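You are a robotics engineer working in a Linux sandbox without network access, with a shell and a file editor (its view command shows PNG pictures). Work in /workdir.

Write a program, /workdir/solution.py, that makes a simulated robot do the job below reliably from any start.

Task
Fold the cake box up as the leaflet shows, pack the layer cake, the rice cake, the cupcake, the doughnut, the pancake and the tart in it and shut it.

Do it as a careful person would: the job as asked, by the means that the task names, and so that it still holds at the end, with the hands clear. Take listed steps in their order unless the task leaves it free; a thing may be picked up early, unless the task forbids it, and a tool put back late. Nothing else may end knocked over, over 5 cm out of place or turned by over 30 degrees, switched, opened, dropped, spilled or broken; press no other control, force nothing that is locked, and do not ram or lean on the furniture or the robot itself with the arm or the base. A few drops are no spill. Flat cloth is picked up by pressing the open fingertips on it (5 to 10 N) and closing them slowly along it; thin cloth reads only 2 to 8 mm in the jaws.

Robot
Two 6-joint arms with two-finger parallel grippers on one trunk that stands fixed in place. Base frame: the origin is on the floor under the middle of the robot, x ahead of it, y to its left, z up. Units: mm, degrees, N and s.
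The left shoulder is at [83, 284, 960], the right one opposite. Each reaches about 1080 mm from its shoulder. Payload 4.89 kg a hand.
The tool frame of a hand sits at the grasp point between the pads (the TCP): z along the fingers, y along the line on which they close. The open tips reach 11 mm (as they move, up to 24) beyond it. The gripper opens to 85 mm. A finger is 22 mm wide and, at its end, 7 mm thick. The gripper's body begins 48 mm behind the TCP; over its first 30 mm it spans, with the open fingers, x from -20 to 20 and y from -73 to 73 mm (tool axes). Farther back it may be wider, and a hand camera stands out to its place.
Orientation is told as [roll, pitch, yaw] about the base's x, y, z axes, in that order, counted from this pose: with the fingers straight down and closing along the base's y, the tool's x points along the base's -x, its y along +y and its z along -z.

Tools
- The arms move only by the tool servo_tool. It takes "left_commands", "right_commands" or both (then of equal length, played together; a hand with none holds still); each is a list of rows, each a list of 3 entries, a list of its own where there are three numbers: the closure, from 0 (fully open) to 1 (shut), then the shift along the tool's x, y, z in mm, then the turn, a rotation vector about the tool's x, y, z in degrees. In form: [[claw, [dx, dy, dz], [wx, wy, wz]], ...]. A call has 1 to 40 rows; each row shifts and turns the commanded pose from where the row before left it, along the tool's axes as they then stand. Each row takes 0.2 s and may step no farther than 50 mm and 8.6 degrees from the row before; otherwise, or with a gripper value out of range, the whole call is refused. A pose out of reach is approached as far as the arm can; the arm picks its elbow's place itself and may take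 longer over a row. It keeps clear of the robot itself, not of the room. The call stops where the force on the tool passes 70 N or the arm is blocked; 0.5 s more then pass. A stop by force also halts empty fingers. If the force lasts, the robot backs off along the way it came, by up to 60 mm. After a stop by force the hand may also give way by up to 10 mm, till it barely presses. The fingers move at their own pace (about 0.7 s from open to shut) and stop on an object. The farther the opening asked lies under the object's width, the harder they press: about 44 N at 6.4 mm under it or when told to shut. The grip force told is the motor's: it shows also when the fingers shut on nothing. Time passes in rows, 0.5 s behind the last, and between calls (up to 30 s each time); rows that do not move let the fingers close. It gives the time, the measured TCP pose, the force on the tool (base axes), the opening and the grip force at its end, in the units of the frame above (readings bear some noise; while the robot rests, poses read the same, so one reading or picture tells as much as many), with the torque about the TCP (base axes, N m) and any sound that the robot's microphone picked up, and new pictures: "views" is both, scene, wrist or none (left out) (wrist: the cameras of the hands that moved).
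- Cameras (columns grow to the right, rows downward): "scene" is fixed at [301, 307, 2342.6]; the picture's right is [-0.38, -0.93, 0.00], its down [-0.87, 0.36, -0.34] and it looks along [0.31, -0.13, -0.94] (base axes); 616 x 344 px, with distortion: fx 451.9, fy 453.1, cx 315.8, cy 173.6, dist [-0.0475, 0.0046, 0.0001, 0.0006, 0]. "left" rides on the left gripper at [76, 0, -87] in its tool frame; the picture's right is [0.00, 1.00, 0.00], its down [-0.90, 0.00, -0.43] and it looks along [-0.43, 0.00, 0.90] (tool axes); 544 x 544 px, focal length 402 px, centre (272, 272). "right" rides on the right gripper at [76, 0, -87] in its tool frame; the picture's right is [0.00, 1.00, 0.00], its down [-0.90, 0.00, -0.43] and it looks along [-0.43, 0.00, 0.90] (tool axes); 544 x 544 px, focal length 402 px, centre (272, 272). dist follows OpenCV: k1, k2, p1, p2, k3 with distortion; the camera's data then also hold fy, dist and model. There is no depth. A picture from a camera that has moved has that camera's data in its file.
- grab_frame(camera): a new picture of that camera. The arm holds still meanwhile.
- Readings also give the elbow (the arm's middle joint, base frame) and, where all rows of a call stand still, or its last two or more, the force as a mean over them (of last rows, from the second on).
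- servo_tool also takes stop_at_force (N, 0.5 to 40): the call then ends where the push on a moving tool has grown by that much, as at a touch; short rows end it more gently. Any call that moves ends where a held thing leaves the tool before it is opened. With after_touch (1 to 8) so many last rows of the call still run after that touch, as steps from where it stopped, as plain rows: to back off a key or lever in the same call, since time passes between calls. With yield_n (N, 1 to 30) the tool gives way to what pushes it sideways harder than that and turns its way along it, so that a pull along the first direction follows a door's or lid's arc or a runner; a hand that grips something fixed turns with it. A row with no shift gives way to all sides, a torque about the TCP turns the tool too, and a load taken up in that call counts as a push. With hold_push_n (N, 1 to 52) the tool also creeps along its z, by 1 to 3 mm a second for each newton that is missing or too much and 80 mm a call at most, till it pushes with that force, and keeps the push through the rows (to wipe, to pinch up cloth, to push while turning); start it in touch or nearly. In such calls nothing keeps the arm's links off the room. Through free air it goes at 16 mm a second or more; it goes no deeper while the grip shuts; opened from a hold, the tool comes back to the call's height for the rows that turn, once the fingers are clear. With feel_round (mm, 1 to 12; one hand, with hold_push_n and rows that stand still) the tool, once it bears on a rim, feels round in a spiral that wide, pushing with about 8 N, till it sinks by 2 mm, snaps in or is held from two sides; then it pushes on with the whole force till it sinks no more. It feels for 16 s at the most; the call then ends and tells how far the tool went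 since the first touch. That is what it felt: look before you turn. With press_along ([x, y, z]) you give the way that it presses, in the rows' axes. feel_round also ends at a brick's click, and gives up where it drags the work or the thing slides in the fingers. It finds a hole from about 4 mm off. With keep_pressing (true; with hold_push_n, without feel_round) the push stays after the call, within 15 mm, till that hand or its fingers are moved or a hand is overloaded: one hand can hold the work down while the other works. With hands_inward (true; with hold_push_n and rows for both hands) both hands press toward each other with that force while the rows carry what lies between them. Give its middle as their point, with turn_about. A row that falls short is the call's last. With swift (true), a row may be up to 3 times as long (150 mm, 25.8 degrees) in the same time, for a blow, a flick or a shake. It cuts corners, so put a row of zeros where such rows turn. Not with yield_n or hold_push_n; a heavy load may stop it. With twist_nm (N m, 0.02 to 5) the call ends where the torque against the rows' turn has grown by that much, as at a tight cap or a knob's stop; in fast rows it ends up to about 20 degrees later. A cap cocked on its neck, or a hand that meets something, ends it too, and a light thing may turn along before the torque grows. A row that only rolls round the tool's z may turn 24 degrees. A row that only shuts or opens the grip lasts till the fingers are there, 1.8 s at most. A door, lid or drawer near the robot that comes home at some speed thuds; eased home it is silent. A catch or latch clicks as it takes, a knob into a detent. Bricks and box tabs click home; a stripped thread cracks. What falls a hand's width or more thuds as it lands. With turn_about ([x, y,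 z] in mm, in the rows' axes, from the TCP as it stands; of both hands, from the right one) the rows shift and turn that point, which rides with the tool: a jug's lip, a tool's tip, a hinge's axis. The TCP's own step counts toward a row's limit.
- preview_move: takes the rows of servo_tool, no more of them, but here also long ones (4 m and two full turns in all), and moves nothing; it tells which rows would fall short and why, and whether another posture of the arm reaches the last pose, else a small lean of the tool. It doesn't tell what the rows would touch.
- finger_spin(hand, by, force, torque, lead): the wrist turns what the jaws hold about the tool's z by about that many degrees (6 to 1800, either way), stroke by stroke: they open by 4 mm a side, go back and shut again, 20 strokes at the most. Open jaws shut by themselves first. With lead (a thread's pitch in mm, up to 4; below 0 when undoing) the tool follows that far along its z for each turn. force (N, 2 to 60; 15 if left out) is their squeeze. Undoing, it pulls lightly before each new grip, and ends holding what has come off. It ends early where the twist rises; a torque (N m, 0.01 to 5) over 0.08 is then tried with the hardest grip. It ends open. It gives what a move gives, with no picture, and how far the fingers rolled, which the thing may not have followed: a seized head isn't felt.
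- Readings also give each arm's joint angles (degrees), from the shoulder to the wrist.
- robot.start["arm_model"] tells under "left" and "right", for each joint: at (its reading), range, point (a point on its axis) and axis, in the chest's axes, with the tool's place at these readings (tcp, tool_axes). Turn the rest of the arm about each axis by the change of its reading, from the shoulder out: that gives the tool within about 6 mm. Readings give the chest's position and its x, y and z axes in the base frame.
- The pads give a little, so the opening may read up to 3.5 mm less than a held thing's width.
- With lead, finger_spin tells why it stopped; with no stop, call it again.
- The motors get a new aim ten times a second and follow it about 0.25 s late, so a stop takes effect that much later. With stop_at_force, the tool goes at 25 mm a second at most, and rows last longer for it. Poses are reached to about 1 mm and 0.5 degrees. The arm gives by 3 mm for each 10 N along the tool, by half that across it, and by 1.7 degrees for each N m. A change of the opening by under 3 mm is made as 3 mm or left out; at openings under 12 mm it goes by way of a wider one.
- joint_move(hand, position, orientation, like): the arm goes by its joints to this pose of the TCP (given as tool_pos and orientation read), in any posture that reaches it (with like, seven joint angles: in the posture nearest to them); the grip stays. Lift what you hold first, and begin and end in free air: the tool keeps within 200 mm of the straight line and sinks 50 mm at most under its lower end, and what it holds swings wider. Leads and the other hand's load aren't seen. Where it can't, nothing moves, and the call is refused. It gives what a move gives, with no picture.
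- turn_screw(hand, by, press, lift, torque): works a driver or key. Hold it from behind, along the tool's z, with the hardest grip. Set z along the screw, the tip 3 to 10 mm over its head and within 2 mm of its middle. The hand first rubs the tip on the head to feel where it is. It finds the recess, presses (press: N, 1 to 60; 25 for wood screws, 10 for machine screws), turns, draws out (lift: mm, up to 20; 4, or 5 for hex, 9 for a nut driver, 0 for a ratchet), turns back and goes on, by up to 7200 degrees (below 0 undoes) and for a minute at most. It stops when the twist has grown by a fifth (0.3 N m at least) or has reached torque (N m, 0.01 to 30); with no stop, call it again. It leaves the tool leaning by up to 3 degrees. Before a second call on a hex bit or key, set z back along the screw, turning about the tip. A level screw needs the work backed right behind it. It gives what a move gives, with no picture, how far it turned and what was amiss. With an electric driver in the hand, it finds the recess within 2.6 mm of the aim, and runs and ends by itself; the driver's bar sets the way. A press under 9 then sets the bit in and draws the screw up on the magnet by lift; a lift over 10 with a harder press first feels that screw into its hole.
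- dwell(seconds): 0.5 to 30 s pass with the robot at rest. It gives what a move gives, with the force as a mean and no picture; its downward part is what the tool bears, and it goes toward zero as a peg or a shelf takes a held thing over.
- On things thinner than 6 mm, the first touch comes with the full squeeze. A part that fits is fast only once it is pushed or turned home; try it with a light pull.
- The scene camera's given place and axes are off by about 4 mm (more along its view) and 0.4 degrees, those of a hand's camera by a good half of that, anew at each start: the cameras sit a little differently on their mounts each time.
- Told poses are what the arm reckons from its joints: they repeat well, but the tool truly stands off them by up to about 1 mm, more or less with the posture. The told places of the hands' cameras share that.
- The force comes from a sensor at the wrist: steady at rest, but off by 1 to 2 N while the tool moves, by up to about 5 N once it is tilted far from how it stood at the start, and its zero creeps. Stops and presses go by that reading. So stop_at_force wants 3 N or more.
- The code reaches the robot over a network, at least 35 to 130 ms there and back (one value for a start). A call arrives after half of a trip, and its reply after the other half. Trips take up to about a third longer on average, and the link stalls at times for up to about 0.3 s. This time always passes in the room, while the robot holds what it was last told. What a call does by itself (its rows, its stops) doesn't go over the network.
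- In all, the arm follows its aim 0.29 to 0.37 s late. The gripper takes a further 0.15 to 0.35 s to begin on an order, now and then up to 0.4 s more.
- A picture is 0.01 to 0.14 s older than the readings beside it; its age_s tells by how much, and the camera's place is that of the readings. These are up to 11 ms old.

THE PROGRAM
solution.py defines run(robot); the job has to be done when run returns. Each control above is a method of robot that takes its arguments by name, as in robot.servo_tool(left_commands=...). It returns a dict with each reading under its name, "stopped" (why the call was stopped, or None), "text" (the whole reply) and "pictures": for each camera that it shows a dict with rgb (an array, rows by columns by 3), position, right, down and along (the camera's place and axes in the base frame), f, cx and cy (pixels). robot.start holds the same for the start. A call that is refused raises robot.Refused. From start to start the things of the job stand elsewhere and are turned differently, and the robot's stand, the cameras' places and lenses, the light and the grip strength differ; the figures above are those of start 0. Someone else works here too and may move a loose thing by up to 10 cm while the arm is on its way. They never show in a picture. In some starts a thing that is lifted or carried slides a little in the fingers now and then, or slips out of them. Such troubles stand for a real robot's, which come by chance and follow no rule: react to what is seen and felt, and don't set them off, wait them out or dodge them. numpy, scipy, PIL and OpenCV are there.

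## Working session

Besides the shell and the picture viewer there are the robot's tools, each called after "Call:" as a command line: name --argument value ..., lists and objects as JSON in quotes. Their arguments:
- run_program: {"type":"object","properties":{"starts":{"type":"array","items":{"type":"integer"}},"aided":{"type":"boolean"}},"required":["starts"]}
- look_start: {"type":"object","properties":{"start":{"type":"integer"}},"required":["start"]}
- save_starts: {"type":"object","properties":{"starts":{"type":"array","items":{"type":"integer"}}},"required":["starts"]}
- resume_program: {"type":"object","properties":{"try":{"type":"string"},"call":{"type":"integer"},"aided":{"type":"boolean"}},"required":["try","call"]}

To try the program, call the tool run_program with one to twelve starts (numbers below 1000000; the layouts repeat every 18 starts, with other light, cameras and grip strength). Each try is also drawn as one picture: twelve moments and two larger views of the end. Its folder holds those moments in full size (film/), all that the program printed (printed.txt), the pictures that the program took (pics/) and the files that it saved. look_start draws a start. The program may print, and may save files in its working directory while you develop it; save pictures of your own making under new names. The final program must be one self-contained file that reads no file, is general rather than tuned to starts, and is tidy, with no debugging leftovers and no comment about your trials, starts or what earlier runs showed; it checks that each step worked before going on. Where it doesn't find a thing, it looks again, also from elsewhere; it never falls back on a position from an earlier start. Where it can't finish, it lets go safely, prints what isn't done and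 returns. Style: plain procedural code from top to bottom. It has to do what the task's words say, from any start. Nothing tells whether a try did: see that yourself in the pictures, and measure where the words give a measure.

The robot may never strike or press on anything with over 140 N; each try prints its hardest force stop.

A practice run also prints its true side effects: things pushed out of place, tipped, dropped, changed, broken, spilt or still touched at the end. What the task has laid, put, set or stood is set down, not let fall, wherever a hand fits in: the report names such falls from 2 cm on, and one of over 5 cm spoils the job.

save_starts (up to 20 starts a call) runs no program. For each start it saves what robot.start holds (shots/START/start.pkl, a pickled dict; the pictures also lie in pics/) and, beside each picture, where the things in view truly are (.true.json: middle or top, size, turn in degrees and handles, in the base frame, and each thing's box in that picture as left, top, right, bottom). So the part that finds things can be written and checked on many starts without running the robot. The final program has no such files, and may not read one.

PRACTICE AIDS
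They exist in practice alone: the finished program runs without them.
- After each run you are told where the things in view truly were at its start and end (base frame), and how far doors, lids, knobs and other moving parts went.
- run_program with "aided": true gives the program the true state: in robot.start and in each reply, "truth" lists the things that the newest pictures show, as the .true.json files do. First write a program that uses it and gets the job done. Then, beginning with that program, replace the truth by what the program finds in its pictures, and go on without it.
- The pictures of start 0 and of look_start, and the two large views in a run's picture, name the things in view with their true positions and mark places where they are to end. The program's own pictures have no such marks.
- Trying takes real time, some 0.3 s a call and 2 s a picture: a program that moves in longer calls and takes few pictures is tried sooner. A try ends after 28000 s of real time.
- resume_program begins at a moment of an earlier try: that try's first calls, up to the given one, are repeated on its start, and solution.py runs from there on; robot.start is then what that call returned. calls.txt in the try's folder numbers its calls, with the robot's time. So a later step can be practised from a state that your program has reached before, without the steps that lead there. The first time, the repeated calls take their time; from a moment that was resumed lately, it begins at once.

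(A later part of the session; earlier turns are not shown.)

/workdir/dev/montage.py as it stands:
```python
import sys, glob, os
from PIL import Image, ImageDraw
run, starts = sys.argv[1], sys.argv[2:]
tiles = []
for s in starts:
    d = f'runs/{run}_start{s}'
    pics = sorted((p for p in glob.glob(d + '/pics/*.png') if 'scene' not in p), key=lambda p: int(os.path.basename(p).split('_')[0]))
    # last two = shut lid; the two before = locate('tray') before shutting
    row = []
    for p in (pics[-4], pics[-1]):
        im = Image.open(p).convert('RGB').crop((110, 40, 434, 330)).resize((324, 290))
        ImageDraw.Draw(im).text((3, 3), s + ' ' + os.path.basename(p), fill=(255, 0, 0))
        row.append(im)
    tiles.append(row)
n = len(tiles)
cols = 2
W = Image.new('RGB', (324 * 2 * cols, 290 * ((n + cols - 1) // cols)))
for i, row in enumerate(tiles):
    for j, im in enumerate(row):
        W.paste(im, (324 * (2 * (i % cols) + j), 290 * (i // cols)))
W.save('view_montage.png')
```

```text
truly, at the start (base frame, mm): cake box middle [822.0, -41.0, 741.0], turned 7.0 degrees; layer cake middle [873.0, 411.0, 765.0], turned -8.0 degrees; cake box inside top [822.0, -39.0, 743.0], turned 7.0 degrees; rice cake middle [876.0, -476.0, 765.0], turned -12.0 degrees; cupcake middle [899.0, 492.0, 767.0], turned -20.0 degrees; doughnut middle [907.0, -397.0, 760.0], turned -24.0 degrees; pancake middle [925.0, 573.0, 761.0], turned -5.0 degrees; tart middle [938.0, -318.0, 761.0], turned -9.0 degrees; cake box left front ear middle [716.0, -163.0, 741.0], turned to -0.0 degrees (shut 90.0, open 0.0); cake box inner wall middle [843.0, -200.0, 741.0], turned to 0.0 degrees (shut 90.0, open 0.0); cake box wall top middle [839.0, -173.0, 741.0], turned to -0.0 degrees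 (shut 90.0, open 0.0); cake box front wall middle [836.0, -146.0, 741.0], turned to -0.0 degrees (shut 90.0, open 0.0); leaf board middle [907.0, -397.0, 745.0], turned -19.0 degrees; cake box left side middle [702.0, -56.0, 741.0], turned to 0.0 degrees (shut 90.0, open 0.0); cake box right front ear middle [955.0, -132.0, 741.0], turned to -0.0 degrees (shut 90.0, open 0.0)
truly, at the end (base frame, mm): cake box middle [707.0, -74.0, 741.0], turned 0.0 degrees; layer cake middle [653.0, -39.0, 758.0], turned 0.0 degrees; cake box inside top [707.0, -73.0, 743.0], turned 0.0 degrees; rice cake middle [653.0, -110.0, 758.0], turned 0.0 degrees; cupcake middle [703.0, -35.0, 760.0], turned -25.0 degrees; doughnut middle [706.0, -100.0, 753.0], turned -26.0 degrees; pancake middle [755.0, -37.0, 754.0], turned 1.0 degrees; tart middle [758.0, -100.0, 754.0], turned -15.0 degrees; cake box wall top middle [707.0, -153.0, 789.0], turned to 92.4 degrees (shut 90.0, open 0.0); leaf board middle [907.0, -397.0, 745.0], turned -19.0 degrees; cake box front wall middle [707.0, -156.0, 766.0], turned to 89.4 degrees (shut 90.0, open 0.0); cake box back wall middle [707.0, 8.0, 766.0], turned to 88.0 degrees (shut 90.0, open 0.0); cake box inner wall middle [707.0, -149.0, 766.0], turned to 86.8 degrees (shut 90.0, open 0.0); cake box lid flap middle [707.0, -145.0, 765.0], turned to 85.9 degrees (shut 90.0, open 0.0); cake box left back ear middle [637.0, 2.0, 765.0], turned to 94.4 degrees (shut 90.0, open 0.0); cake box right back ear middle [776.0, 2.0, 766.0], turned to 94.1 degrees (shut 90.0, open 0.0)
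truly, parts that move: cake box left front ear turns from 90 (shut) to 0 (open) degrees: -0 at the start, -38.4 to 155.4 on the way, 89.6 at the end; cake box inner wall turns from 90 (shut) to 0 (open) degrees: 0 at the start, 0 to 109.6 on the way, 86.8 at the end; cake box wall top turns from 90 (shut) to 0 (open) degrees: -0 at the start, -0 to 98 on the way, 92.4 at the end; cake box front wall turns from 90 (shut) to 0 (open) degrees: -0 at the start, -0 to 90.5 on the way, 89.4 at the end; cake box left side turns from 90 (shut) to 0 (open) degrees: 0 at the start, -0.3 to 149 on the way, 90.2 at the end; cake box right front ear turns from 90 (shut) to 0 (open) degrees: -0 at the start, -27.9 to 157.3 on the way, 89.6 at the end; cake box left lid wing turns from 90 (shut) to 0 (open) degrees: 0 at the start, 0 to 163.2 on the way, 95.7 at the end; cake box left back ear turns from 90 (shut) to 0 (open) degrees: 0 at the start, -38.3 to 162.2 on the way, 94.4 at the end
The box is folded, packed and shut.

start 125: the program ran to its end; ended at 819 s after 374 calls; force stops 0; side effects: none; picture: runs/071_start125/film.png
truly, at the start (base frame, mm): cake box middle [831.0, 92.0, 741.0], turned 176.0 degrees; layer cake middle [880.0, 560.0, 765.0], turned 138.0 degrees; cake box inside top [831.0, 90.0, 743.0], turned 176.0 degrees; rice cake middle [865.0, -367.0, 765.0], turned -167.0 degrees; cupcake middle [813.0, 508.0, 767.0], turned 126.0 degrees; doughnut middle [869.0, -452.0, 760.0], turned -179.0 degrees; pancake middle [746.0, 455.0, 761.0], turned 141.0 degrees; tart middle [874.0, -537.0, 761.0], turned -164.0 degrees; cake box lid flap middle [808.0, -209.0, 741.0], turned to 0.0 degrees (shut 90.0, open 0.0); cake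 box right lid wing middle [705.0, -108.0, 741.0], turned to 0.0 degrees (shut 90.0, open 0.0); cake box right front ear middle [719.0, 208.0, 741.0], turned to -0.0 degrees (shut 90.0, open 0.0); cake box right side middle [711.0, 101.0, 741.0], turned to 0.0 degrees (shut 90.0, open 0.0); cake box lid middle [815.0, -114.0, 741.0], turned to 0.0 degrees (shut 90.0, open 0.0); leaf board middle [869.0, -452.0, 745.0], turned -174.0 degrees; cake box right back ear middle [703.0, -4.0, 741.0], turned to 0.0 degrees (shut 90.0, open 0.0); cake box back wall middle [823.0, -14.0, 741.0], turned to -0.0 degrees (shut 90.0, open 0.0)
truly, at the end (base frame, mm): cake box middle [707.0, 77.0, 741.0], turned -180.0 degrees; cake box inside top [707.0, 76.0, 743.0], turned -180.0 degrees; leaf board middle [813.0, 508.0, 745.0], turned 131.0 degrees; cake box wall top middle [707.0, 156.0, 789.0], turned to 94.4 degrees (shut 90.0, open 0.0); cake box front wall middle [707.0, 159.0, 766.0], turned to 89.4 degrees (shut 90.0, open 0.0); cake box back wall middle [708.0, -5.0, 766.0], turned to 87.5 degrees (shut 90.0, open 0.0); cake box inner wall middle [707.0, 152.0, 765.0], turned to 84.7 degrees (shut 90.0, open 0.0); cake box right front ear middle [639.0, 156.0, 766.0], turned to 89.6 degrees (shut 90.0, open 0.0); cake box lid flap middle [707.0, 148.0, 766.0], turned to 85.8 degrees (shut 90.0, open 0.0); leaf board middle [869.0, -452.0, 745.0], turned -174.0 degrees; cake box lid middle [707.0, 70.0, 788.0], turned to 93.9 degrees (shut 90.0, open 0.0); cake box right lid wing middle [617.0, 73.0, 769.0], turned to 94.8 degrees (shut 90.0, open 0.0); cake box right side middle [611.0, 77.0, 766.0], turned to 90.0 degrees (shut 90.0, open 0.0); cake box left lid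 wing middle [797.0, 74.0, 769.0], turned to 95.4 degrees (shut 90.0, open 0.0); cake box left side middle [804.0, 78.0, 766.0], turned to 89.7 degrees (shut 90.0, open 0.0)
truly, parts that move: cake box lid flap turns from 90 (shut) to 0 (open) degrees: 0 at the start, 0 to 103.7 on the way, 85.8 at the end; cake box right lid wing turns from 90 (shut) to 0 (open) degrees: 0 at the start, 0 to 161.7 on the way, 94.8 at the end; cake box right front ear turns from 90 (shut) to 0 (open) degrees: -0 at the start, -29 to 154.1 on the way, 89.6 at the end; cake box right side turns from 90 (shut) to 0 (open) degrees: 0 at the start, -0.4 to 146.9 on the way, 90 at the end; cake box lid turns from 90 (shut) to 0 (open) degrees: 0 at the start, -1.3 to 93.9 on the way, 93.9 at the end; cake box right back ear turns from 90 (shut) to 0 (open) degrees: 0 at the start, -28.9 to 162 on the way, 90.1 at the end; cake box back wall turns from 90 (shut) to 0 (open) degrees: -0 at the start, -0 to 90.7 on the way, 87.5 at the end; cake box front wall turns from 90 (shut) to 0 (open) degrees: -0 at the start, -0 to 90.5 on the way, 89.4 at the end
The box is folded, packed and shut.

start 126: the program ran to its end; ended at 875 s after 414 calls; force stops 0; side effects: none; picture: runs/071_start126/film.png
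truly, at the start (base frame, mm): cake box middle [842.0, 8.0, 741.0], turned 17.0 degrees; layer cake middle [879.0, 631.0, 765.0], turned 155.0 degrees; cake box inside top [841.0, 10.0, 743.0], turned 17.0 degrees; rice cake middle [758.0, -331.0, 765.0], turned -52.0 degrees; cupcake middle [831.0, 561.0, 767.0], turned 143.0 degrees; doughnut middle [833.0, -290.0, 760.0], turned -64.0 degrees; pancake middle [782.0, 491.0, 761.0], turned 158.0 degrees; tart middle [908.0, -250.0, 761.0], turned -49.0 degrees; cake box lid flap middle [751.0, 297.0, 741.0], turned to 0.0 degrees (shut 90.0, open 0.0); leaf board middle [831.0, 561.0, 745.0], turned 148.0 degrees; cake box lid middle [780.0, 205.0, 741.0], turned to 0.0 degrees (shut 90.0, open 0.0); cake box left lid wing middle [674.0, 175.0, 741.0], turned to 0.0 degrees (shut 90.0, open 0.0); cake box right lid wing middle [885.0, 241.0, 741.0], turned to 0.0 degrees (shut 90.0, open 0.0)
truly, at the end (base frame, mm): cake box middle [706.0, -58.0, 741.0], turned 1.0 degrees; layer cake middle [654.0, -23.0, 758.0], turned -179.0 degrees; cake box inside top [706.0, -56.0, 743.0], turned 1.0 degrees; rice cake middle [653.0, -87.0, 758.0], turned -89.0 degrees; cupcake middle [702.0, -18.0, 760.0], turned 135.0 degrees; doughnut middle [706.0, -82.0, 753.0], turned -72.0 degrees; pancake middle [755.0, -20.0, 754.0], turned -179.0 degrees; tart middle [759.0, -83.0, 754.0], turned -60.0 degrees; leaf board middle [833.0, -290.0, 745.0], turned -59.0 degrees; cake box wall top middle [707.0, -136.0, 789.0], turned to 94.2 degrees (shut 90.0, open 0.0); cake box front wall middle [707.0, -139.0, 766.0], turned to 89.4 degrees (shut 90.0, open 0.0); cake box back wall middle [705.0, 25.0, 766.0], turned to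 87.8 degrees (shut 90.0, open 0.0); cake box inner wall middle [707.0, -132.0, 765.0], turned to 85.0 degrees (shut 90.0, open 0.0); cake box lid flap middle [707.0, -128.0, 763.0], turned to 85.1 degrees (shut 90.0, open 0.0); cake box left back ear middle [636.0, 19.0, 765.0], turned to 92.4 degrees (shut 90.0, open 0.0); cake box right back ear middle [775.0, 20.0, 766.0], turned to 92.4 degrees (shut 90.0, open 0.0)
truly, parts that move: cake box lid flap turns from 90 (shut) to 0 (open) degrees: 0 at the start, 0 to 104.2 on the way, 85.1 at the end; cake box lid turns from 90 (shut) to 0 (open) degrees: 0 at the start, -1.2 to 94.6 on the way, 94.6 at the end; cake box left lid wing turns from 90 (shut) to 0 (open) degrees: 0 at the start, 0 to 162.7 on the way, 95.3 at the end; cake box right lid wing turns from 90 (shut) to 0 (open) degrees: 0 at the start, 0 to 162.8 on the way, 95.3 at the end; cake box left back ear turns from 90 (shut) to 0 (open) degrees: 0 at the start, -38 to 162.1 on the way, 92.4 at the end; cake box left front ear turns from 90 (shut) to 0 (open) degrees: -0 at the start, -38 to 157.6 on the way, 89.6 at the end; cake box left side turns from 90 (shut) to 0 (open) degrees: 0 at the start, -0.1 to 149 on the way, 90 at the end; cake box back wall turns from 90 (shut) to 0 (open) degrees: -0 at the start, -0 to 90.7 on the way, 87.8 at the end
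The box is folded, packed and shut.

start 127: the program ran to its end; ended at 908 s after 414 calls; force stops 0; side effects: none; picture: runs/071_start127/film.png
truly, at the start (base frame, mm): cake box middle [784.0, 136.0, 741.0], turned 169.0 degrees; layer cake middle [862.0, 413.0, 765.0], turned 65.0 degrees; cake box inside top [783.0, 134.0, 743.0], turned 169.0 degrees; rice cake middle [798.0, -318.0, 765.0], turned -73.0 degrees; cupcake middle [792.0, 461.0, 767.0], turned 53.0 degrees; doughnut middle [882.0, -307.0, 760.0], turned -85.0 degrees; pancake middle [722.0, 510.0, 761.0], turned 68.0 degrees; tart middle [967.0, -296.0, 761.0], turned -70.0 degrees; cake box right front ear middle [685.0, 264.0, 741.0], turned to -0.0 degrees (shut 90.0, open 0.0); cake box right side middle [665.0, 158.0, 741.0], turned to 0.0 degrees (shut 90.0, open 0.0); cake box inner wall middle [813.0, 293.0, 741.0], turned to 0.0 degrees (shut 90.0, open 0.0); cake box wall top middle [808.0, 267.0, 741.0], turned to -0.0 degrees (shut 90.0, open 0.0); leaf board middle [792.0, 461.0, 745.0], turned 58.0 degrees; cake box front wall middle [803.0, 240.0, 741.0], turned to -0.0 degrees (shut 90.0, open 0.0); cake box right back ear middle [646.0, 55.0, 741.0], turned to 0.0 degrees (shut 90.0, open 0.0)
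truly, at the end (base frame, mm): cake box middle [709.0, 75.0, 741.0], turned 179.0 degrees; cake box inside top [709.0, 73.0, 743.0], turned 179.0 degrees; leaf board middle [792.0, 461.0, 745.0], turned 58.0 degrees; cake box wall top middle [711.0, 153.0, 790.0], turned to 90.6 degrees (shut 90.0, open 0.0); leaf board middle [882.0, -307.0, 745.0], turned -80.0 degrees; cake box front wall middle [711.0, 157.0, 766.0], turned to 89.4 degrees (shut 90.0, open 0.0); cake box back wall middle [707.0, -8.0, 766.0], turned to 87.7 degrees (shut 90.0, open 0.0); cake box inner wall middle [710.0, 149.0, 766.0], turned to 88.6 degrees (shut 90.0, open 0.0); cake box right front ear middle [643.0, 155.0, 766.0], turned to 89.6 degrees (shut 90.0, open 0.0); cake box lid flap middle [710.0, 145.0, 765.0], turned to 85.6 degrees (shut 90.0, open 0.0); cake box right back ear middle [638.0, -1.0, 766.0], turned to 91.7 degrees (shut 90.0, open 0.0); cake box lid middle [709.0, 68.0, 787.0], turned to 94.1 degrees (shut 90.0, open 0.0); cake box right lid wing middle [618.0, 72.0, 769.0], turned to 94.3 degrees (shut 90.0, open 0.0); cake box right side middle [612.0, 77.0, 766.0], turned to 89.6 degrees (shut 90.0, open 0.0); cake box left lid wing middle [799.0, 68.0, 769.0], turned to 94.9 degrees (shut 90.0, open 0.0); cake box left side middle [806.0, 73.0, 766.0], turned to 89.6 degrees (shut 90.0, open 0.0)
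truly, parts that move: cake box right front ear turns from 90 (shut) to 0 (open) degrees: -0 at the start, -36.1 to 158.8 on the way, 89.6 at the end; cake box right side turns from 90 (shut) to 0 (open) degrees: 0 at the start, -0.4 to 148.5 on the way, 89.6 at the end; cake box inner wall turns from 90 (shut) to 0 (open) degrees: 0 at the start, 0 to 108.8 on the way, 88.6 at the end; cake box wall top turns from 90 (shut) to 0 (open) degrees: -0 at the start, -0 to 98 on the way, 90.6 at the end; cake box front wall turns from 90 (shut) to 0 (open) degrees: -0 at the start, -0 to 90.5 on the way, 89.4 at the end; cake box right back ear turns from 90 (shut) to 0 (open) degrees: 0 at the start, -36 to 160.2 on the way, 91.7 at the end; cake box lid flap turns from 90 (shut) to 0 (open) degrees: 0 at the start, 0 to 102.8 on the way, 85.6 at the end; cake box right lid wing turns from 90 (shut) to 0 (open) degrees: 0 at the start, -0.1 to 161 on the way, 94.3 at the end
The box is folded, packed and shut.

start 128: the program ran to its end; ended at 910 s after 428 calls; force stops 0; side effects: none; picture: runs/071_start128/film.png
truly, at the start (base frame, mm): cake box middle [838.0, 115.0, 741.0], turned 154.0 degrees; layer cake middle [810.0, 428.0, 765.0], turned -34.0 degrees; cake box inside top [837.0, 114.0, 743.0], turned 154.0 degrees; rice cake middle [746.0, -427.0, 765.0], turned -20.0 degrees; cupcake middle [868.0, 490.0, 767.0], turned -46.0 degrees; doughnut middle [788.0, -353.0, 760.0], turned -32.0 degrees; pancake middle [927.0, 552.0, 761.0], turned -31.0 degrees; tart middle [829.0, -278.0, 761.0], turned -17.0 degrees; cake box right lid wing middle [647.0, -25.0, 741.0], turned to 0.0 degrees (shut 90.0, open 0.0); cake box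 lid flap middle [706.0, -157.0, 741.0], turned to 0.0 degrees (shut 90.0, open 0.0); cake box lid middle [748.0, -70.0, 741.0], turned to 0.0 degrees (shut 90.0, open 0.0); cake box right back ear middle [684.0, 73.0, 741.0], turned to 0.0 degrees (shut 90.0, open 0.0); cake box right front ear middle [777.0, 264.0, 741.0], turned to -0.0 degrees (shut 90.0, open 0.0); leaf board middle [868.0, 490.0, 745.0], turned -41.0 degrees; cake box back wall middle [792.0, 20.0, 741.0], turned to -0.0 degrees (shut 90.0, open 0.0); cake box left lid wing middle [846.0, -122.0, 741.0], turned to 0.0 degrees (shut 90.0, open 0.0)
truly, at the end (base frame, mm): cake box middle [757.0, 103.0, 741.0], turned 180.0 degrees; cake box inside top [757.0, 101.0, 743.0], turned 180.0 degrees; leaf board middle [790.0, -354.0, 745.0], turned -28.0 degrees; leaf board middle [868.0, 490.0, 745.0], turned -41.0 degrees; cake box wall top middle [757.0, 182.0, 789.0], turned to 94.4 degrees (shut 90.0, open 0.0); cake box front wall middle [757.0, 185.0, 766.0], turned to 89.4 degrees (shut 90.0, open 0.0); cake box back wall middle [756.0, 20.0, 766.0], turned to 87.7 degrees (shut 90.0, open 0.0); cake box inner wall middle [757.0, 178.0, 765.0], turned to 84.8 degrees (shut 90.0, open 0.0); cake box right front ear middle [690.0, 182.0, 766.0], turned to 89.6 degrees (shut 90.0, open 0.0); cake box lid flap middle [757.0, 173.0, 764.0], turned to 85.0 degrees (shut 90.0, open 0.0); cake box right back ear middle [687.0, 26.0, 765.0], turned to 90.9 degrees (shut 90.0, open 0.0); cake box lid middle [757.0, 96.0, 786.0], turned to 94.7 degrees (shut 90.0, open 0.0); cake box right lid wing middle [666.0, 99.0, 768.0], turned to 95.4 degrees (shut 90.0, open 0.0); cake box right side middle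 [660.0, 103.0, 766.0], turned to 90.0 degrees (shut 90.0, open 0.0); cake box left lid wing middle [847.0, 98.0, 768.0], turned to 95.4 degrees (shut 90.0, open 0.0); cake box left side middle [853.0, 103.0, 766.0], turned to 89.7 degrees (shut 90.0, open 0.0)
truly, parts that move: cake box right lid wing turns from 90 (shut) to 0 (open) degrees: 0 at the start, 0 to 162.7 on the way, 95.4 at the end; cake box lid flap turns from 90 (shut) to 0 (open) degrees: 0 at the start, 0 to 104.1 on the way, 85 at the end; cake box lid turns from 90 (shut) to 0 (open) degrees: 0 at the start, -1.2 to 94.7 on the way, 94.7 at the end; cake box right back ear turns from 90 (shut) to 0 (open) degrees: 0 at the start, -40.8 to 162.2 on the way, 90.9 at the end; cake box right front ear turns from 90 (shut) to 0 (open) degrees: -0 at the start, -40.9 to 157.1 on the way, 89.6 at the end; cake box back wall turns from 90 (shut) to 0 (open) degrees: -0 at the start, -0 to 90.7 on the way, 87.7 at the end; cake box left lid wing turns from 90 (shut) to 0 (open) degrees: 0 at the start, 0 to 162.8 on the way, 95.4 at the end; cake box right side turns from 90 (shut) to 0 (open) degrees: 0 at the start, -0.5 to 149.6 on the way, 90 at the end
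The box is folded, packed and shut.

start 129: the program ran to its end; ended at 821 s after 393 calls; force stops 0; side effects: none; picture: runs/071_start129/film.png
truly, at the start (base frame, mm): cake box middle [738.0, -48.0, 741.0], turned 176.0 degrees; layer cake middle [772.0, 440.0, 765.0], turned -129.0 degrees; cake box inside top [738.0, -50.0, 743.0], turned 176.0 degrees; rice cake middle [963.0, -575.0, 765.0], turned 41.0 degrees; cupcake middle [828.0, 376.0, 767.0], turned -141.0 degrees; doughnut middle [918.0, -502.0, 760.0], turned 29.0 degrees; pancake middle [885.0, 312.0, 761.0], turned -126.0 degrees; tart middle [874.0, -430.0, 761.0], turned 44.0 degrees; cake box right front ear middle [625.0, 68.0, 741.0], turned to -0.0 degrees (shut 90.0, open 0.0); cake box right lid wing middle [614.0, -249.0, 741.0], turned to 0.0 degrees (shut 90.0, open 0.0); cake box lid flap middle [717.0, -349.0, 741.0], turned to 0.0 degrees (shut 90.0, open 0.0); cake box inner wall middle [749.0, 112.0, 741.0], turned to 0.0 degrees (shut 90.0, open 0.0); cake box wall top middle [747.0, 85.0, 741.0], turned to -0.0 degrees (shut 90.0, open 0.0); cake box lid middle [724.0, -254.0, 741.0], turned to 0.0 degrees (shut 90.0, open 0.0); cake box front wall middle [745.0, 58.0, 741.0], turned to -0.0 degrees (shut 90.0, open 0.0); cake box right back ear middle [611.0, -144.0, 741.0], turned to 0.0 degrees (shut 90.0, open 0.0)
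truly, at the end (base frame, mm): cake box middle [706.0, 60.0, 741.0], turned -180.0 degrees; cake box inside top [706.0, 58.0, 743.0], turned -180.0 degrees; leaf board middle [828.0, 376.0, 745.0], turned -136.0 degrees; cake box wall top middle [706.0, 138.0, 789.0], turned to 91.2 degrees (shut 90.0, open 0.0); cake box front wall middle [706.0, 142.0, 766.0], turned to 89.4 degrees (shut 90.0, open 0.0); cake box back wall middle [707.0, -23.0, 766.0], turned to 87.5 degrees (shut 90.0, open 0.0); cake box inner wall middle [706.0, 134.0, 766.0], turned to 88.0 degrees (shut 90.0, open 0.0); cake box right front ear middle [639.0, 138.0, 766.0], turned to 89.6 degrees (shut 90.0, open 0.0); cake box lid flap middle [706.0, 130.0, 766.0], turned to 85.8 degrees (shut 90.0, open 0.0); cake box right back ear middle [637.0, -19.0, 766.0], turned to 90.2 degrees (shut 90.0, open 0.0); cake box lid middle [706.0, 53.0, 788.0], turned to 93.9 degrees (shut 90.0, open 0.0); cake box right lid wing middle [616.0, 55.0, 769.0], turned to 95.7 degrees (shut 90.0, open 0.0); cake box right side middle [610.0, 59.0, 766.0], turned to 89.6 degrees (shut 90.0, open 0.0); leaf board middle [918.0, -502.0, 745.0], turned 34.0 degrees; cake box left lid wing middle [797.0, 56.0, 769.0], turned to 94.8 degrees (shut 90.0, open 0.0); cake box left side middle [803.0, 60.0, 766.0], turned to 89.5 degrees (shut 90.0, open 0.0)
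truly, parts that move: cake box right front ear turns from 90 (shut) to 0 (open) degrees: -0 at the start, -27.9 to 154.6 on the way, 89.6 at the end; cake box right lid wing turns from 90 (shut) to 0 (open) degrees: 0 at the start, -0.4 to 163.4 on the way, 95.7 at the end; cake box lid flap turns from 90 (shut) to 0 (open) degrees: 0 at the start, 0 to 103.8 on the way, 85.8 at the end; cake box inner wall turns from 90 (shut) to 0 (open) degrees: 0 at the start, 0 to 109.7 on the way, 88 at the end; cake box wall top turns from 90 (shut) to 0 (open) degrees: -0 at the start, -0 to 97.7 on the way, 91.2 at the end; cake box lid turns from 90 (shut) to 0 (open) degrees: 0 at the start, -1.3 to 93.9 on the way, 93.9 at the end; cake box front wall turns from 90 (shut) to 0 (open) degrees: -0 at the start, -0 to 90.4 on the way, 89.4 at the end; cake box right back ear turns from 90 (shut) to 0 (open) degrees: 0 at the start, -27.9 to 161.9 on the way, 90.2 at the end
The box is folded, packed and shut.

start 130: the program ran to its end; ended at 890 s after 428 calls; force stops 0; side effects: none; picture: runs/071_start130/film.png
truly, at the start (base frame, mm): cake box middle [738.0, 53.0, 741.0], turned 171.0 degrees; layer cake middle [756.0, 562.0, 765.0], turned -133.0 degrees; cake box inside top [737.0, 51.0, 743.0], turned 171.0 degrees; rice cake middle [827.0, -518.0, 765.0], turned 7.0 degrees; cupcake middle [807.0, 494.0, 767.0], turned -145.0 degrees; doughnut middle [831.0, -433.0, 760.0], turned -5.0 degrees; pancake middle [858.0, 426.0, 761.0], turned -130.0 degrees; tart middle [834.0, -348.0, 761.0], turned 10.0 degrees; cake box lid flap middle [690.0, -246.0, 741.0], turned to 0.0 degrees (shut 90.0, open 0.0); cake box lid middle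 [705.0, -151.0, 741.0], turned to -0.0 degrees (shut 90.0, open 0.0); cake box right front ear middle [635.0, 177.0, 741.0], turned to -0.0 degrees (shut 90.0, open 0.0); cake box right lid wing middle [596.0, -137.0, 741.0], turned to 0.0 degrees (shut 90.0, open 0.0); cake box inner wall middle [763.0, 211.0, 741.0], turned to -0.0 degrees (shut 90.0, open 0.0); cake box wall top middle [758.0, 184.0, 741.0], turned to -0.0 degrees (shut 90.0, open 0.0); cake box front wall middle [754.0, 157.0, 741.0], turned to -0.0 degrees (shut 90.0, open 0.0); cake box left lid wing middle [814.0, -172.0, 741.0], turned to 0.0 degrees (shut 90.0, open 0.0)
truly, at the end (base frame, mm): cake box middle [706.0, 64.0, 741.0], turned 179.0 degrees; cake box inside top [706.0, 63.0, 743.0], turned 179.0 degrees; leaf board middle [807.0, 494.0, 745.0], turned -140.0 degrees; cake box wall top middle [708.0, 143.0, 789.0], turned to 93.8 degrees (shut 90.0, open 0.0); leaf board middle [831.0, -433.0, 745.0], turned 0.0 degrees; cake box front wall middle [708.0, 146.0, 766.0], turned to 89.4 degrees (shut 90.0, open 0.0); cake box back wall middle [705.0, -18.0, 766.0], turned to 87.9 degrees (shut 90.0, open 0.0); cake box inner wall middle [708.0, 139.0, 765.0], turned to 85.4 degrees (shut 90.0, open 0.0); cake box right front ear middle [641.0, 144.0, 766.0], turned to 89.6 degrees (shut 90.0, open 0.0); cake box lid flap middle [708.0, 135.0, 764.0], turned to 85.6 degrees (shut 90.0, open 0.0); cake box right back ear middle [636.0, -11.0, 766.0], turned to 93.1 degrees (shut 90.0, open 0.0); cake box lid middle [706.0, 58.0, 787.0], turned to 94.1 degrees (shut 90.0, open 0.0); cake box right lid wing middle [616.0, 62.0, 768.0], turned to 95.9 degrees (shut 90.0, open 0.0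); cake box right side middle [610.0, 66.0, 766.0], turned to 89.9 degrees (shut 90.0, open 0.0); cake box left lid wing middle [797.0, 58.0, 768.0], turned to 94.6 degrees (shut 90.0, open 0.0); cake box left side middle [803.0, 63.0, 766.0], turned to 89.7 degrees (shut 90.0, open 0.0)
truly, parts that move: cake box lid flap turns from 90 (shut) to 0 (open) degrees: 0 at the start, 0 to 102.1 on the way, 85.6 at the end; cake box lid turns from 90 (shut) to 0 (open) degrees: -0 at the start, -1.3 to 94.1 on the way, 94.1 at the end; cake box right front ear turns from 90 (shut) to 0 (open) degrees: -0 at the start, -40.5 to 159.7 on the way, 89.6 at the end; cake box right lid wing turns from 90 (shut) to 0 (open) degrees: 0 at the start, 0 to 163.6 on the way, 95.9 at the end; cake box inner wall turns from 90 (shut) to 0 (open) degrees: -0 at the start, -0 to 108.8 on the way, 85.4 at the end; cake box wall top turns from 90 (shut) to 0 (open) degrees: -0 at the start, -0 to 98.3 on the way, 93.8 at the end; cake box front wall turns from 90 (shut) to 0 (open) degrees: -0 at the start, -0 to 90.6 on the way, 89.4 at the end; cake box left lid wing turns from 90 (shut) to 0 (open) degrees: 0 at the start, 0 to 161.5 on the way, 94.6 at the end
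The box is folded, packed and shut.

start 131: the program ran to its end; ended at 890 s after 416 calls; force stops 0; side effects: none; picture: runs/071_start131/film.png
truly, at the start (base frame, mm): cake box middle [788.0, -121.0, 741.0], turned 10.0 degrees; layer cake middle [885.0, 280.0, 765.0], turned 73.0 degrees; cake box inside top [788.0, -119.0, 743.0], turned 10.0 degrees; rice cake middle [805.0, -437.0, 765.0], turned -86.0 degrees; cupcake middle [809.0, 318.0, 767.0], turned 61.0 degrees; doughnut middle [890.0, -446.0, 760.0], turned -98.0 degrees; pancake middle [733.0, 357.0, 761.0], turned 76.0 degrees; tart middle [975.0, -455.0, 761.0], turned -83.0 degrees; cake box lid flap middle [737.0, 177.0, 741.0], turned to 0.0 degrees (shut 90.0, open 0.0); cake box left front ear middle [688.0, -247.0, 741.0], turned to -0.0 degrees (shut 90.0, open 0.0); cake box left lid wing middle [644.0, 66.0, 741.0], turned to 0.0 degrees (shut 90.0, open 0.0); leaf board middle [809.0, 318.0, 745.0], turned 66.0 degrees; cake box lid middle [753.0, 82.0, 741.0], turned to 0.0 degrees (shut 90.0, open 0.0); cake box inner wall middle [815.0, -279.0, 741.0], turned to 0.0 degrees (shut 90.0, open 0.0); cake box wall top middle [811.0, -252.0, 741.0], turned to -0.0 degrees (shut 90.0, open 0.0); cake box front wall middle [806.0, -225.0, 741.0], turned to -0.0 degrees (shut 90.0, open 0.0)
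truly, at the end (base frame, mm): cake box middle [707.0, -71.0, 741.0], turned 0.0 degrees; layer cake middle [654.0, -35.0, 758.0], turned 1.0 degrees; cake box inside top [707.0, -69.0, 743.0], turned 0.0 degrees; rice cake middle [655.0, -104.0, 758.0], turned 0.0 degrees; cupcake middle [703.0, -30.0, 760.0], turned 75.0 degrees; doughnut middle [707.0, -95.0, 753.0], turned -98.0 degrees; pancake middle [755.0, -32.0, 754.0], turned 0.0 degrees; tart middle [760.0, -95.0, 754.0], turned -80.0 degrees; leaf board middle [809.0, 318.0, 745.0], turned 66.0 degrees; cake box wall top middle [707.0, -150.0, 789.0], turned to 91.2 degrees (shut 90.0, open 0.0); leaf board middle [890.0, -446.0, 745.0], turned -93.0 degrees; cake box front wall middle [707.0, -153.0, 766.0], turned to 89.4 degrees (shut 90.0, open 0.0); cake box back wall middle [708.0, 11.0, 766.0], turned to 87.7 degrees (shut 90.0, open 0.0); cake box inner wall middle [707.0, -146.0, 766.0], turned to 87.9 degrees (shut 90.0, open 0.0); cake box lid flap middle [707.0, -141.0, 766.0], turned to 85.9 degrees (shut 90.0, open 0.0); cake box left back ear middle [638.0, 6.0, 766.0], turned to 91.5 degrees (shut 90.0, open 0.0)
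truly, parts that move: cake box lid flap turns from 90 (shut) to 0 (open) degrees: 0 at the start, 0 to 103.2 on the way, 85.9 at the end; cake box left front ear turns from 90 (shut) to 0 (open) degrees: -0 at the start, -44.1 to 160.1 on the way, 89.6 at the end; cake box left lid wing turns from 90 (shut) to 0 (open) degrees: 0 at the start, -0.2 to 162.2 on the way, 95.2 at the end; cake box lid turns from 90 (shut) to 0 (open) degrees: 0 at the start, -0.5 to 93.8 on the way, 93.8 at the end; cake box inner wall turns from 90 (shut) to 0 (open) degrees: 0 at the start, 0 to 108.7 on the way, 87.9 at the end; cake box wall top turns from 90 (shut) to 0 (open) degrees: -0 at the start, -0 to 97.7 on the way, 91.2 at the end; cake box front wall turns from 90 (shut) to 0 (open) degrees: -0 at the start, -0 to 90.5 on the way, 89.4 at the end; cake box left side turns from 90 (shut) to 0 (open) degrees: 0 at the start, -0.1 to 150.5 on the way, 89.9 at the end
The box is folded, packed and shut.

start 132: the program ran to its end; ended at 831 s after 390 calls; force stops 0; side effects: none; picture: runs/071_start132/film.png
truly, at the start (base frame, mm): cake box middle [767.0, 5.0, 741.0], turned -161.0 degrees; layer cake middle [711.0, 414.0, 765.0], turned -85.0 degrees; cake box inside top [767.0, 3.0, 743.0], turned -161.0 degrees; rice cake middle [755.0, -373.0, 765.0], turned -153.0 degrees; cupcake middle [796.0, 407.0, 767.0], turned -97.0 degrees; doughnut middle [781.0, -455.0, 760.0], turned -165.0 degrees; pancake middle [881.0, 401.0, 761.0], turned -82.0 degrees; tart middle [807.0, -536.0, 761.0], turned -150.0 degrees; cake box right lid wing middle [729.0, -229.0, 741.0], turned to 0.0 degrees (shut 90.0, open 0.0); cake box right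 back ear middle [686.0, -133.0, 741.0], turned to 0.0 degrees (shut 90.0, open 0.0); leaf board middle [796.0, 407.0, 745.0], turned -92.0 degrees; cake box inner wall middle [716.0, 156.0, 741.0], turned to 0.0 degrees (shut 90.0, open 0.0); cake box wall top middle [725.0, 131.0, 741.0], turned to -0.0 degrees (shut 90.0, open 0.0); cake box front wall middle [733.0, 105.0, 741.0], turned to -0.0 degrees (shut 90.0, open 0.0); cake box right side middle [652.0, -34.0, 741.0], turned to 0.0 degrees (shut 90.0, open 0.0); cake box left front ear middle [847.0, 145.0, 741.0], turned to -0.0 degrees (shut 90.0, open 0.0)
truly, at the end (base frame, mm): cake box inside top [707.0, 59.0, 743.0], turned -180.0 degrees; leaf board middle [796.0, 407.0, 745.0], turned -92.0 degrees; cake box wall top middle [706.0, 139.0, 790.0], turned to 89.9 degrees (shut 90.0, open 0.0); leaf board middle [776.0, -456.0, 745.0], turned -157.0 degrees; cake box front wall middle [706.0, 143.0, 766.0], turned to 89.4 degrees (shut 90.0, open 0.0); cake box back wall middle [707.0, -22.0, 766.0], turned to 87.9 degrees (shut 90.0, open 0.0); cake box inner wall middle [706.0, 136.0, 766.0], turned to 89.3 degrees (shut 90.0, open 0.0); cake box right front ear middle [639.0, 139.0, 766.0], turned to 89.6 degrees (shut 90.0, open 0.0); cake box lid flap middle [706.0, 131.0, 764.0], turned to 85.6 degrees (shut 90.0, open 0.0); cake box right back ear middle [637.0, -16.0, 765.0], turned to 93.1 degrees (shut 90.0, open 0.0); cake box lid middle [707.0, 54.0, 787.0], turned to 94.2 degrees (shut 90.0, open 0.0); cake box right lid wing middle [616.0, 57.0, 768.0], turned to 94.8 degrees (shut 90.0, open 0.0); cake box right side middle [610.0, 61.0, 766.0], turned to 89.9 degrees (shut 90.0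, open 0.0); cake box left lid wing middle [797.0, 57.0, 768.0], turned to 95.6 degrees (shut 90.0, open 0.0); cake box left side middle [803.0, 61.0, 766.0], turned to 89.7 degrees (shut 90.0, open 0.0)
truly, parts that move: cake box right lid wing turns from 90 (shut) to 0 (open) degrees: 0 at the start, -0.5 to 161.8 on the way, 94.8 at the end; cake box right back ear turns from 90 (shut) to 0 (open) degrees: 0 at the start, -33.1 to 160.3 on the way, 93.1 at the end; cake box inner wall turns from 90 (shut) to 0 (open) degrees: 0 at the start, 0 to 107.5 on the way, 89.3 at the end; cake box wall top turns from 90 (shut) to 0 (open) degrees: -0 at the start, -0 to 97.8 on the way, 89.9 at the end; cake box front wall turns from 90 (shut) to 0 (open) degrees: -0 at the start, -0 to 90.4 on the way, 89.4 at the end; cake box right side turns from 90 (shut) to 0 (open) degrees: 0 at the start, -0.5 to 147.8 on the way, 89.9 at the end; cake box left front ear turns from 90 (shut) to 0 (open) degrees: -0 at the start, -27.9 to 154.8 on the way, 89.6 at the end; cake box right front ear turns from 90 (shut) to 0 (open) degrees: -0 at the start, -33.2 to 158.3 on the way, 89.6 at the end
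The box is folded, packed and shut.
```

```bash
cd /workdir; mkdir -p good071 && cp solution.py dev/p[0-9]_*.py good071/
python3 - <<'EOF'
def seq(d):
    L=[l.split() for l in open(f'runs/{d}/calls.txt')]
    t=0; out=[]
    for w in L:
        out.append('%s%s:%.1f'%(w[0] if int(w[0])%5==0 else '',w[3][0],float(w[1])-t)); t=float(w[1])
    return out
for d in ('071_start105','070_start123'):
    s=seq(d); print(d); print(' '.join(s[:235])); print('...',' '.join(s[-40:]))
EOF
for d in runs/071_start*; do echo -n "$d $(ls $d/pics/*.png | wc -l); "; done; cat runs/071_start105/printed.txt; python3 dev/montage.py 071 105 107 125 126 127 128 129 130 132 113
```

```text
071_start105
s:2.2 g:0.1 g:0.1 d:1.5 5s:3.6 g:0.1 g:0.2 s:5.1 g:0.2 10g:0.1 s:3.0 g:0.1 g:0.1 s:3.2 15s:2.0 s:2.5 s:1.7 s:2.6 g:0.1 20g:0.1 s:2.6 g:0.1 g:0.1 s:2.7 25s:2.0 s:1.8 s:5.6 s:1.6 s:2.2 30g:0.1 g:0.1 s:1.3 g:0.0 g:0.2 35s:3.6 s:3.3 s:2.0 g:0.1 s:3.5 40s:2.2 s:2.1 s:4.5 s:1.2 s:6.4 45d:10.6 s:2.2 d:1.4 s:2.9 s:1.8 50s:1.9 s:4.6 s:1.2 s:6.3 d:10.6 55s:2.2 d:1.4 s:3.6 s:3.6 d:2.1 60s:2.3 d:1.4 s:4.2 s:3.6 d:2.1 65s:2.5 d:1.4 s:1.4 s:2.4 s:3.4 70g:0.1 g:0.1 s:4.5 s:3.4 s:2.0 75g:0.1 s:5.3 s:3.5 d:2.1 s:2.4 80d:1.4 s:4.2 s:3.5 d:2.1 s:2.4 85d:1.4 s:1.5 s:2.4 s:4.4 g:0.0 90g:0.1 s:3.7 s:3.3 s:2.0 g:0.1 95s:3.5 s:2.0 s:1.4 s:2.5 s:2.0 100s:1.4 s:2.6 s:2.8 s:3.2 s:5.4 105s:5.9 d:3.6 s:4.0 d:1.4 s:2.4 110s:4.6 s:4.6 d:1.4 s:1.6 s:2.2 115s:1.6 s:2.3 s:1.6 s:1.1 s:2.0 120s:4.2 s:1.2 s:4.2 s:2.9 s:3.6 125s:1.6 s:1.9 s:2.4 s:1.4 s:2.6 130s:2.4 g:0.1 g:0.1 s:3.7 s:3.2 135s:2.0 g:0.1 s:2.6 s:3.5 d:5.6 140s:3.4 d:1.4 s:2.2 s:3.5 d:5.6 145s:2.4 d:1.4 s:2.6 s:2.8 s:3.2 150s:7.6 d:5.6 s:5.1 s:3.0 g:0.1 155s:1.5 s:2.4 s:4.3 g:0.1 g:0.1 160s:3.7 s:3.3 s:2.0 g:0.1 s:2.7 165s:2.2 s:2.1 s:4.6 s:2.1 s:6.8 170d:5.6 s:3.1 d:1.4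 s:2.6 s:1.7 175s:2.2 s:4.6 s:1.2 s:6.7 d:5.7 180s:2.1 d:1.4 s:3.6 s:1.8 s:2.3 185s:4.6 s:1.2 s:4.3 d:1.1 s:2.4 190d:1.4 s:3.8 s:1.6 s:2.4 s:2.6 195s:4.0 s:1.8 s:4.3 g:0.1 g:0.1 200s:2.4 s:2.8 s:1.4 s:2.2 g:0.1 205g:0.1 s:2.6 g:0.1 g:0.1 s:5.0 210g:0.1 g:0.1 s:1.4 s:2.8 g:0.1 215s:2.6 g:0.1 s:5.0 s:1.7 s:1.9 220s:1.6 d:2.1 d:1.1 d:1.1 s:1.8 225d:1.1 s:3.4 d:1.1 s:2.8 s:2.8 230s:2.3 s:1.6 s:1.6 g:0.1 s:1.8 235g:0.1
... s:3.1 d:1.1 s:2.8 s:2.4 370s:1.6 s:1.6 g:0.1 s:2.3 g:0.1 375g:0.1 s:1.3 g:0.1 g:0.1 s:2.8 380s:3.6 s:3.6 s:4.2 s:5.0 s:1.4 385s:1.2 s:3.4 s:6.7 s:1.2 s:1.4 390s:1.0 s:1.6 s:1.4 s:1.6 s:3.5 395s:3.0 d:2.6 s:1.6 s:3.2 d:5.6 400s:2.2 s:3.3 g:0.1 s:1.8 g:0.3 405s:3.0
070_start123
s:2.3 g:0.1 g:0.1 d:1.6 5s:3.6 g:0.1 g:0.1 s:4.9 g:0.1 10g:0.1 s:3.1 g:0.1 g:0.2 s:3.1 15s:1.9 s:2.4 s:1.8 s:2.5 g:0.0 20g:0.2 s:2.6 g:0.0 g:0.2 s:2.5 25s:2.0 s:1.7 s:5.7 s:1.5 s:2.1 30g:0.1 g:0.1 s:1.3 g:0.1 g:0.1 35s:3.5 s:3.3 s:2.5 g:0.1 s:2.6 40s:2.1 s:2.3 s:4.5 s:1.1 s:6.3 45d:10.6 s:3.0 d:1.4 s:2.7 s:2.0 50s:1.8 s:4.5 s:1.1 s:6.3 d:10.7 55s:2.2 d:1.4 s:3.5 s:3.5 d:2.1 60s:2.3 d:1.4 s:4.1 s:3.5 d:2.1 65s:2.3 d:1.4 s:1.5 s:2.3 s:4.1 70g:0.1 g:0.2 s:3.5 s:3.2 s:2.6 75g:0.1 s:5.2 s:3.4 d:2.1 s:2.3 80d:1.4 s:4.1 s:3.5 d:2.1 s:2.3 85d:1.4 s:1.4 s:2.3 s:4.2 g:0.1 90g:0.1 s:3.7 s:3.3 s:2.5 g:0.1 95s:2.5 s:2.0 s:2.1 s:2.5 s:1.9 100s:1.3 s:2.5 s:2.7 s:3.1 s:5.4 105s:5.9 d:3.6 s:3.9 d:1.4 s:2.3 110s:4.5 s:4.5 d:1.4 s:2.2 s:4.8 115s:1.0 s:4.3 s:2.8 s:3.5 s:1.3 120s:1.9 s:2.3 s:1.3 s:2.5 s:2.3 125g:0.1 g:0.1 s:3.6 s:3.3 s:1.9 130g:0.1 s:2.5 s:4.3 d:5.9 s:2.9 135d:1.4 s:2.2 s:3.5 d:5.5 s:2.4 140d:1.4 s:2.5 s:2.7 s:3.1 s:7.5 145d:5.6 s:5.1 s:2.9 g:0.1 s:1.3 150s:2.3 s:4.2 g:0.1 g:0.1 s:3.5 155s:3.4 s:2.5 g:0.1 s:2.5 s:2.1 160s:2.0 s:4.6 s:1.1 s:6.7 d:5.6 165s:3.0 d:1.4 s:2.5 s:1.8 s:2.1 170s:4.6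 s:1.1 s:6.7 d:5.6 s:2.1 175d:1.4 s:3.7 s:1.7 s:2.2 s:4.5 180s:1.1 s:4.4 d:1.0 s:2.3 d:1.4 185s:3.8 s:1.4 s:2.3 s:2.5 s:3.9 190s:1.7 s:4.2 g:0.0 g:0.2 s:2.4 195s:2.7 s:1.3 s:2.2 g:0.1 g:0.1 200s:2.4 g:0.1 g:0.1 s:5.6 g:0.0 205g:0.2 s:1.5 s:2.7 g:0.1 s:2.3 210g:0.1 s:4.9 s:1.7 s:2.5 d:2.1 215d:1.1 d:1.2 s:1.6 s:3.3 s:2.7 220s:2.7 s:2.3 s:1.5 s:1.5 g:0.2 225s:1.7 g:0.1 g:0.1 s:2.6 s:2.7 230g:0.1 s:2.2 g:0.1 s:4.8 s:1.7 235s:1.9
... d:1.1 d:1.1 360s:2.7 s:2.3 s:1.5 s:1.6 g:0.0 365s:2.5 g:0.1 g:0.1 s:1.4 g:0.1 370g:0.1 s:2.9 s:3.5 s:3.5 s:4.1 375s:4.9 s:1.6 s:1.1 s:3.3 s:6.7 380s:1.1 s:1.3 s:1.5 s:1.5 s:1.3 385s:1.5 s:3.5 s:2.9 d:2.6 s:1.5 390s:2.9 d:5.6 s:2.1 s:3.4 g:0.0 395s:1.7 g:0.1 s:2.8
runs/071_start105 75; runs/071_start107 75; runs/071_start113 79; runs/071_start124 80; runs/071_start125 75; runs/071_start126 77; runs/071_start127 78; runs/071_start128 84; runs/071_start129 79; runs/071_start130 79; runs/071_start131 78; runs/071_start132 75; The box is folded, packed and shut.
```

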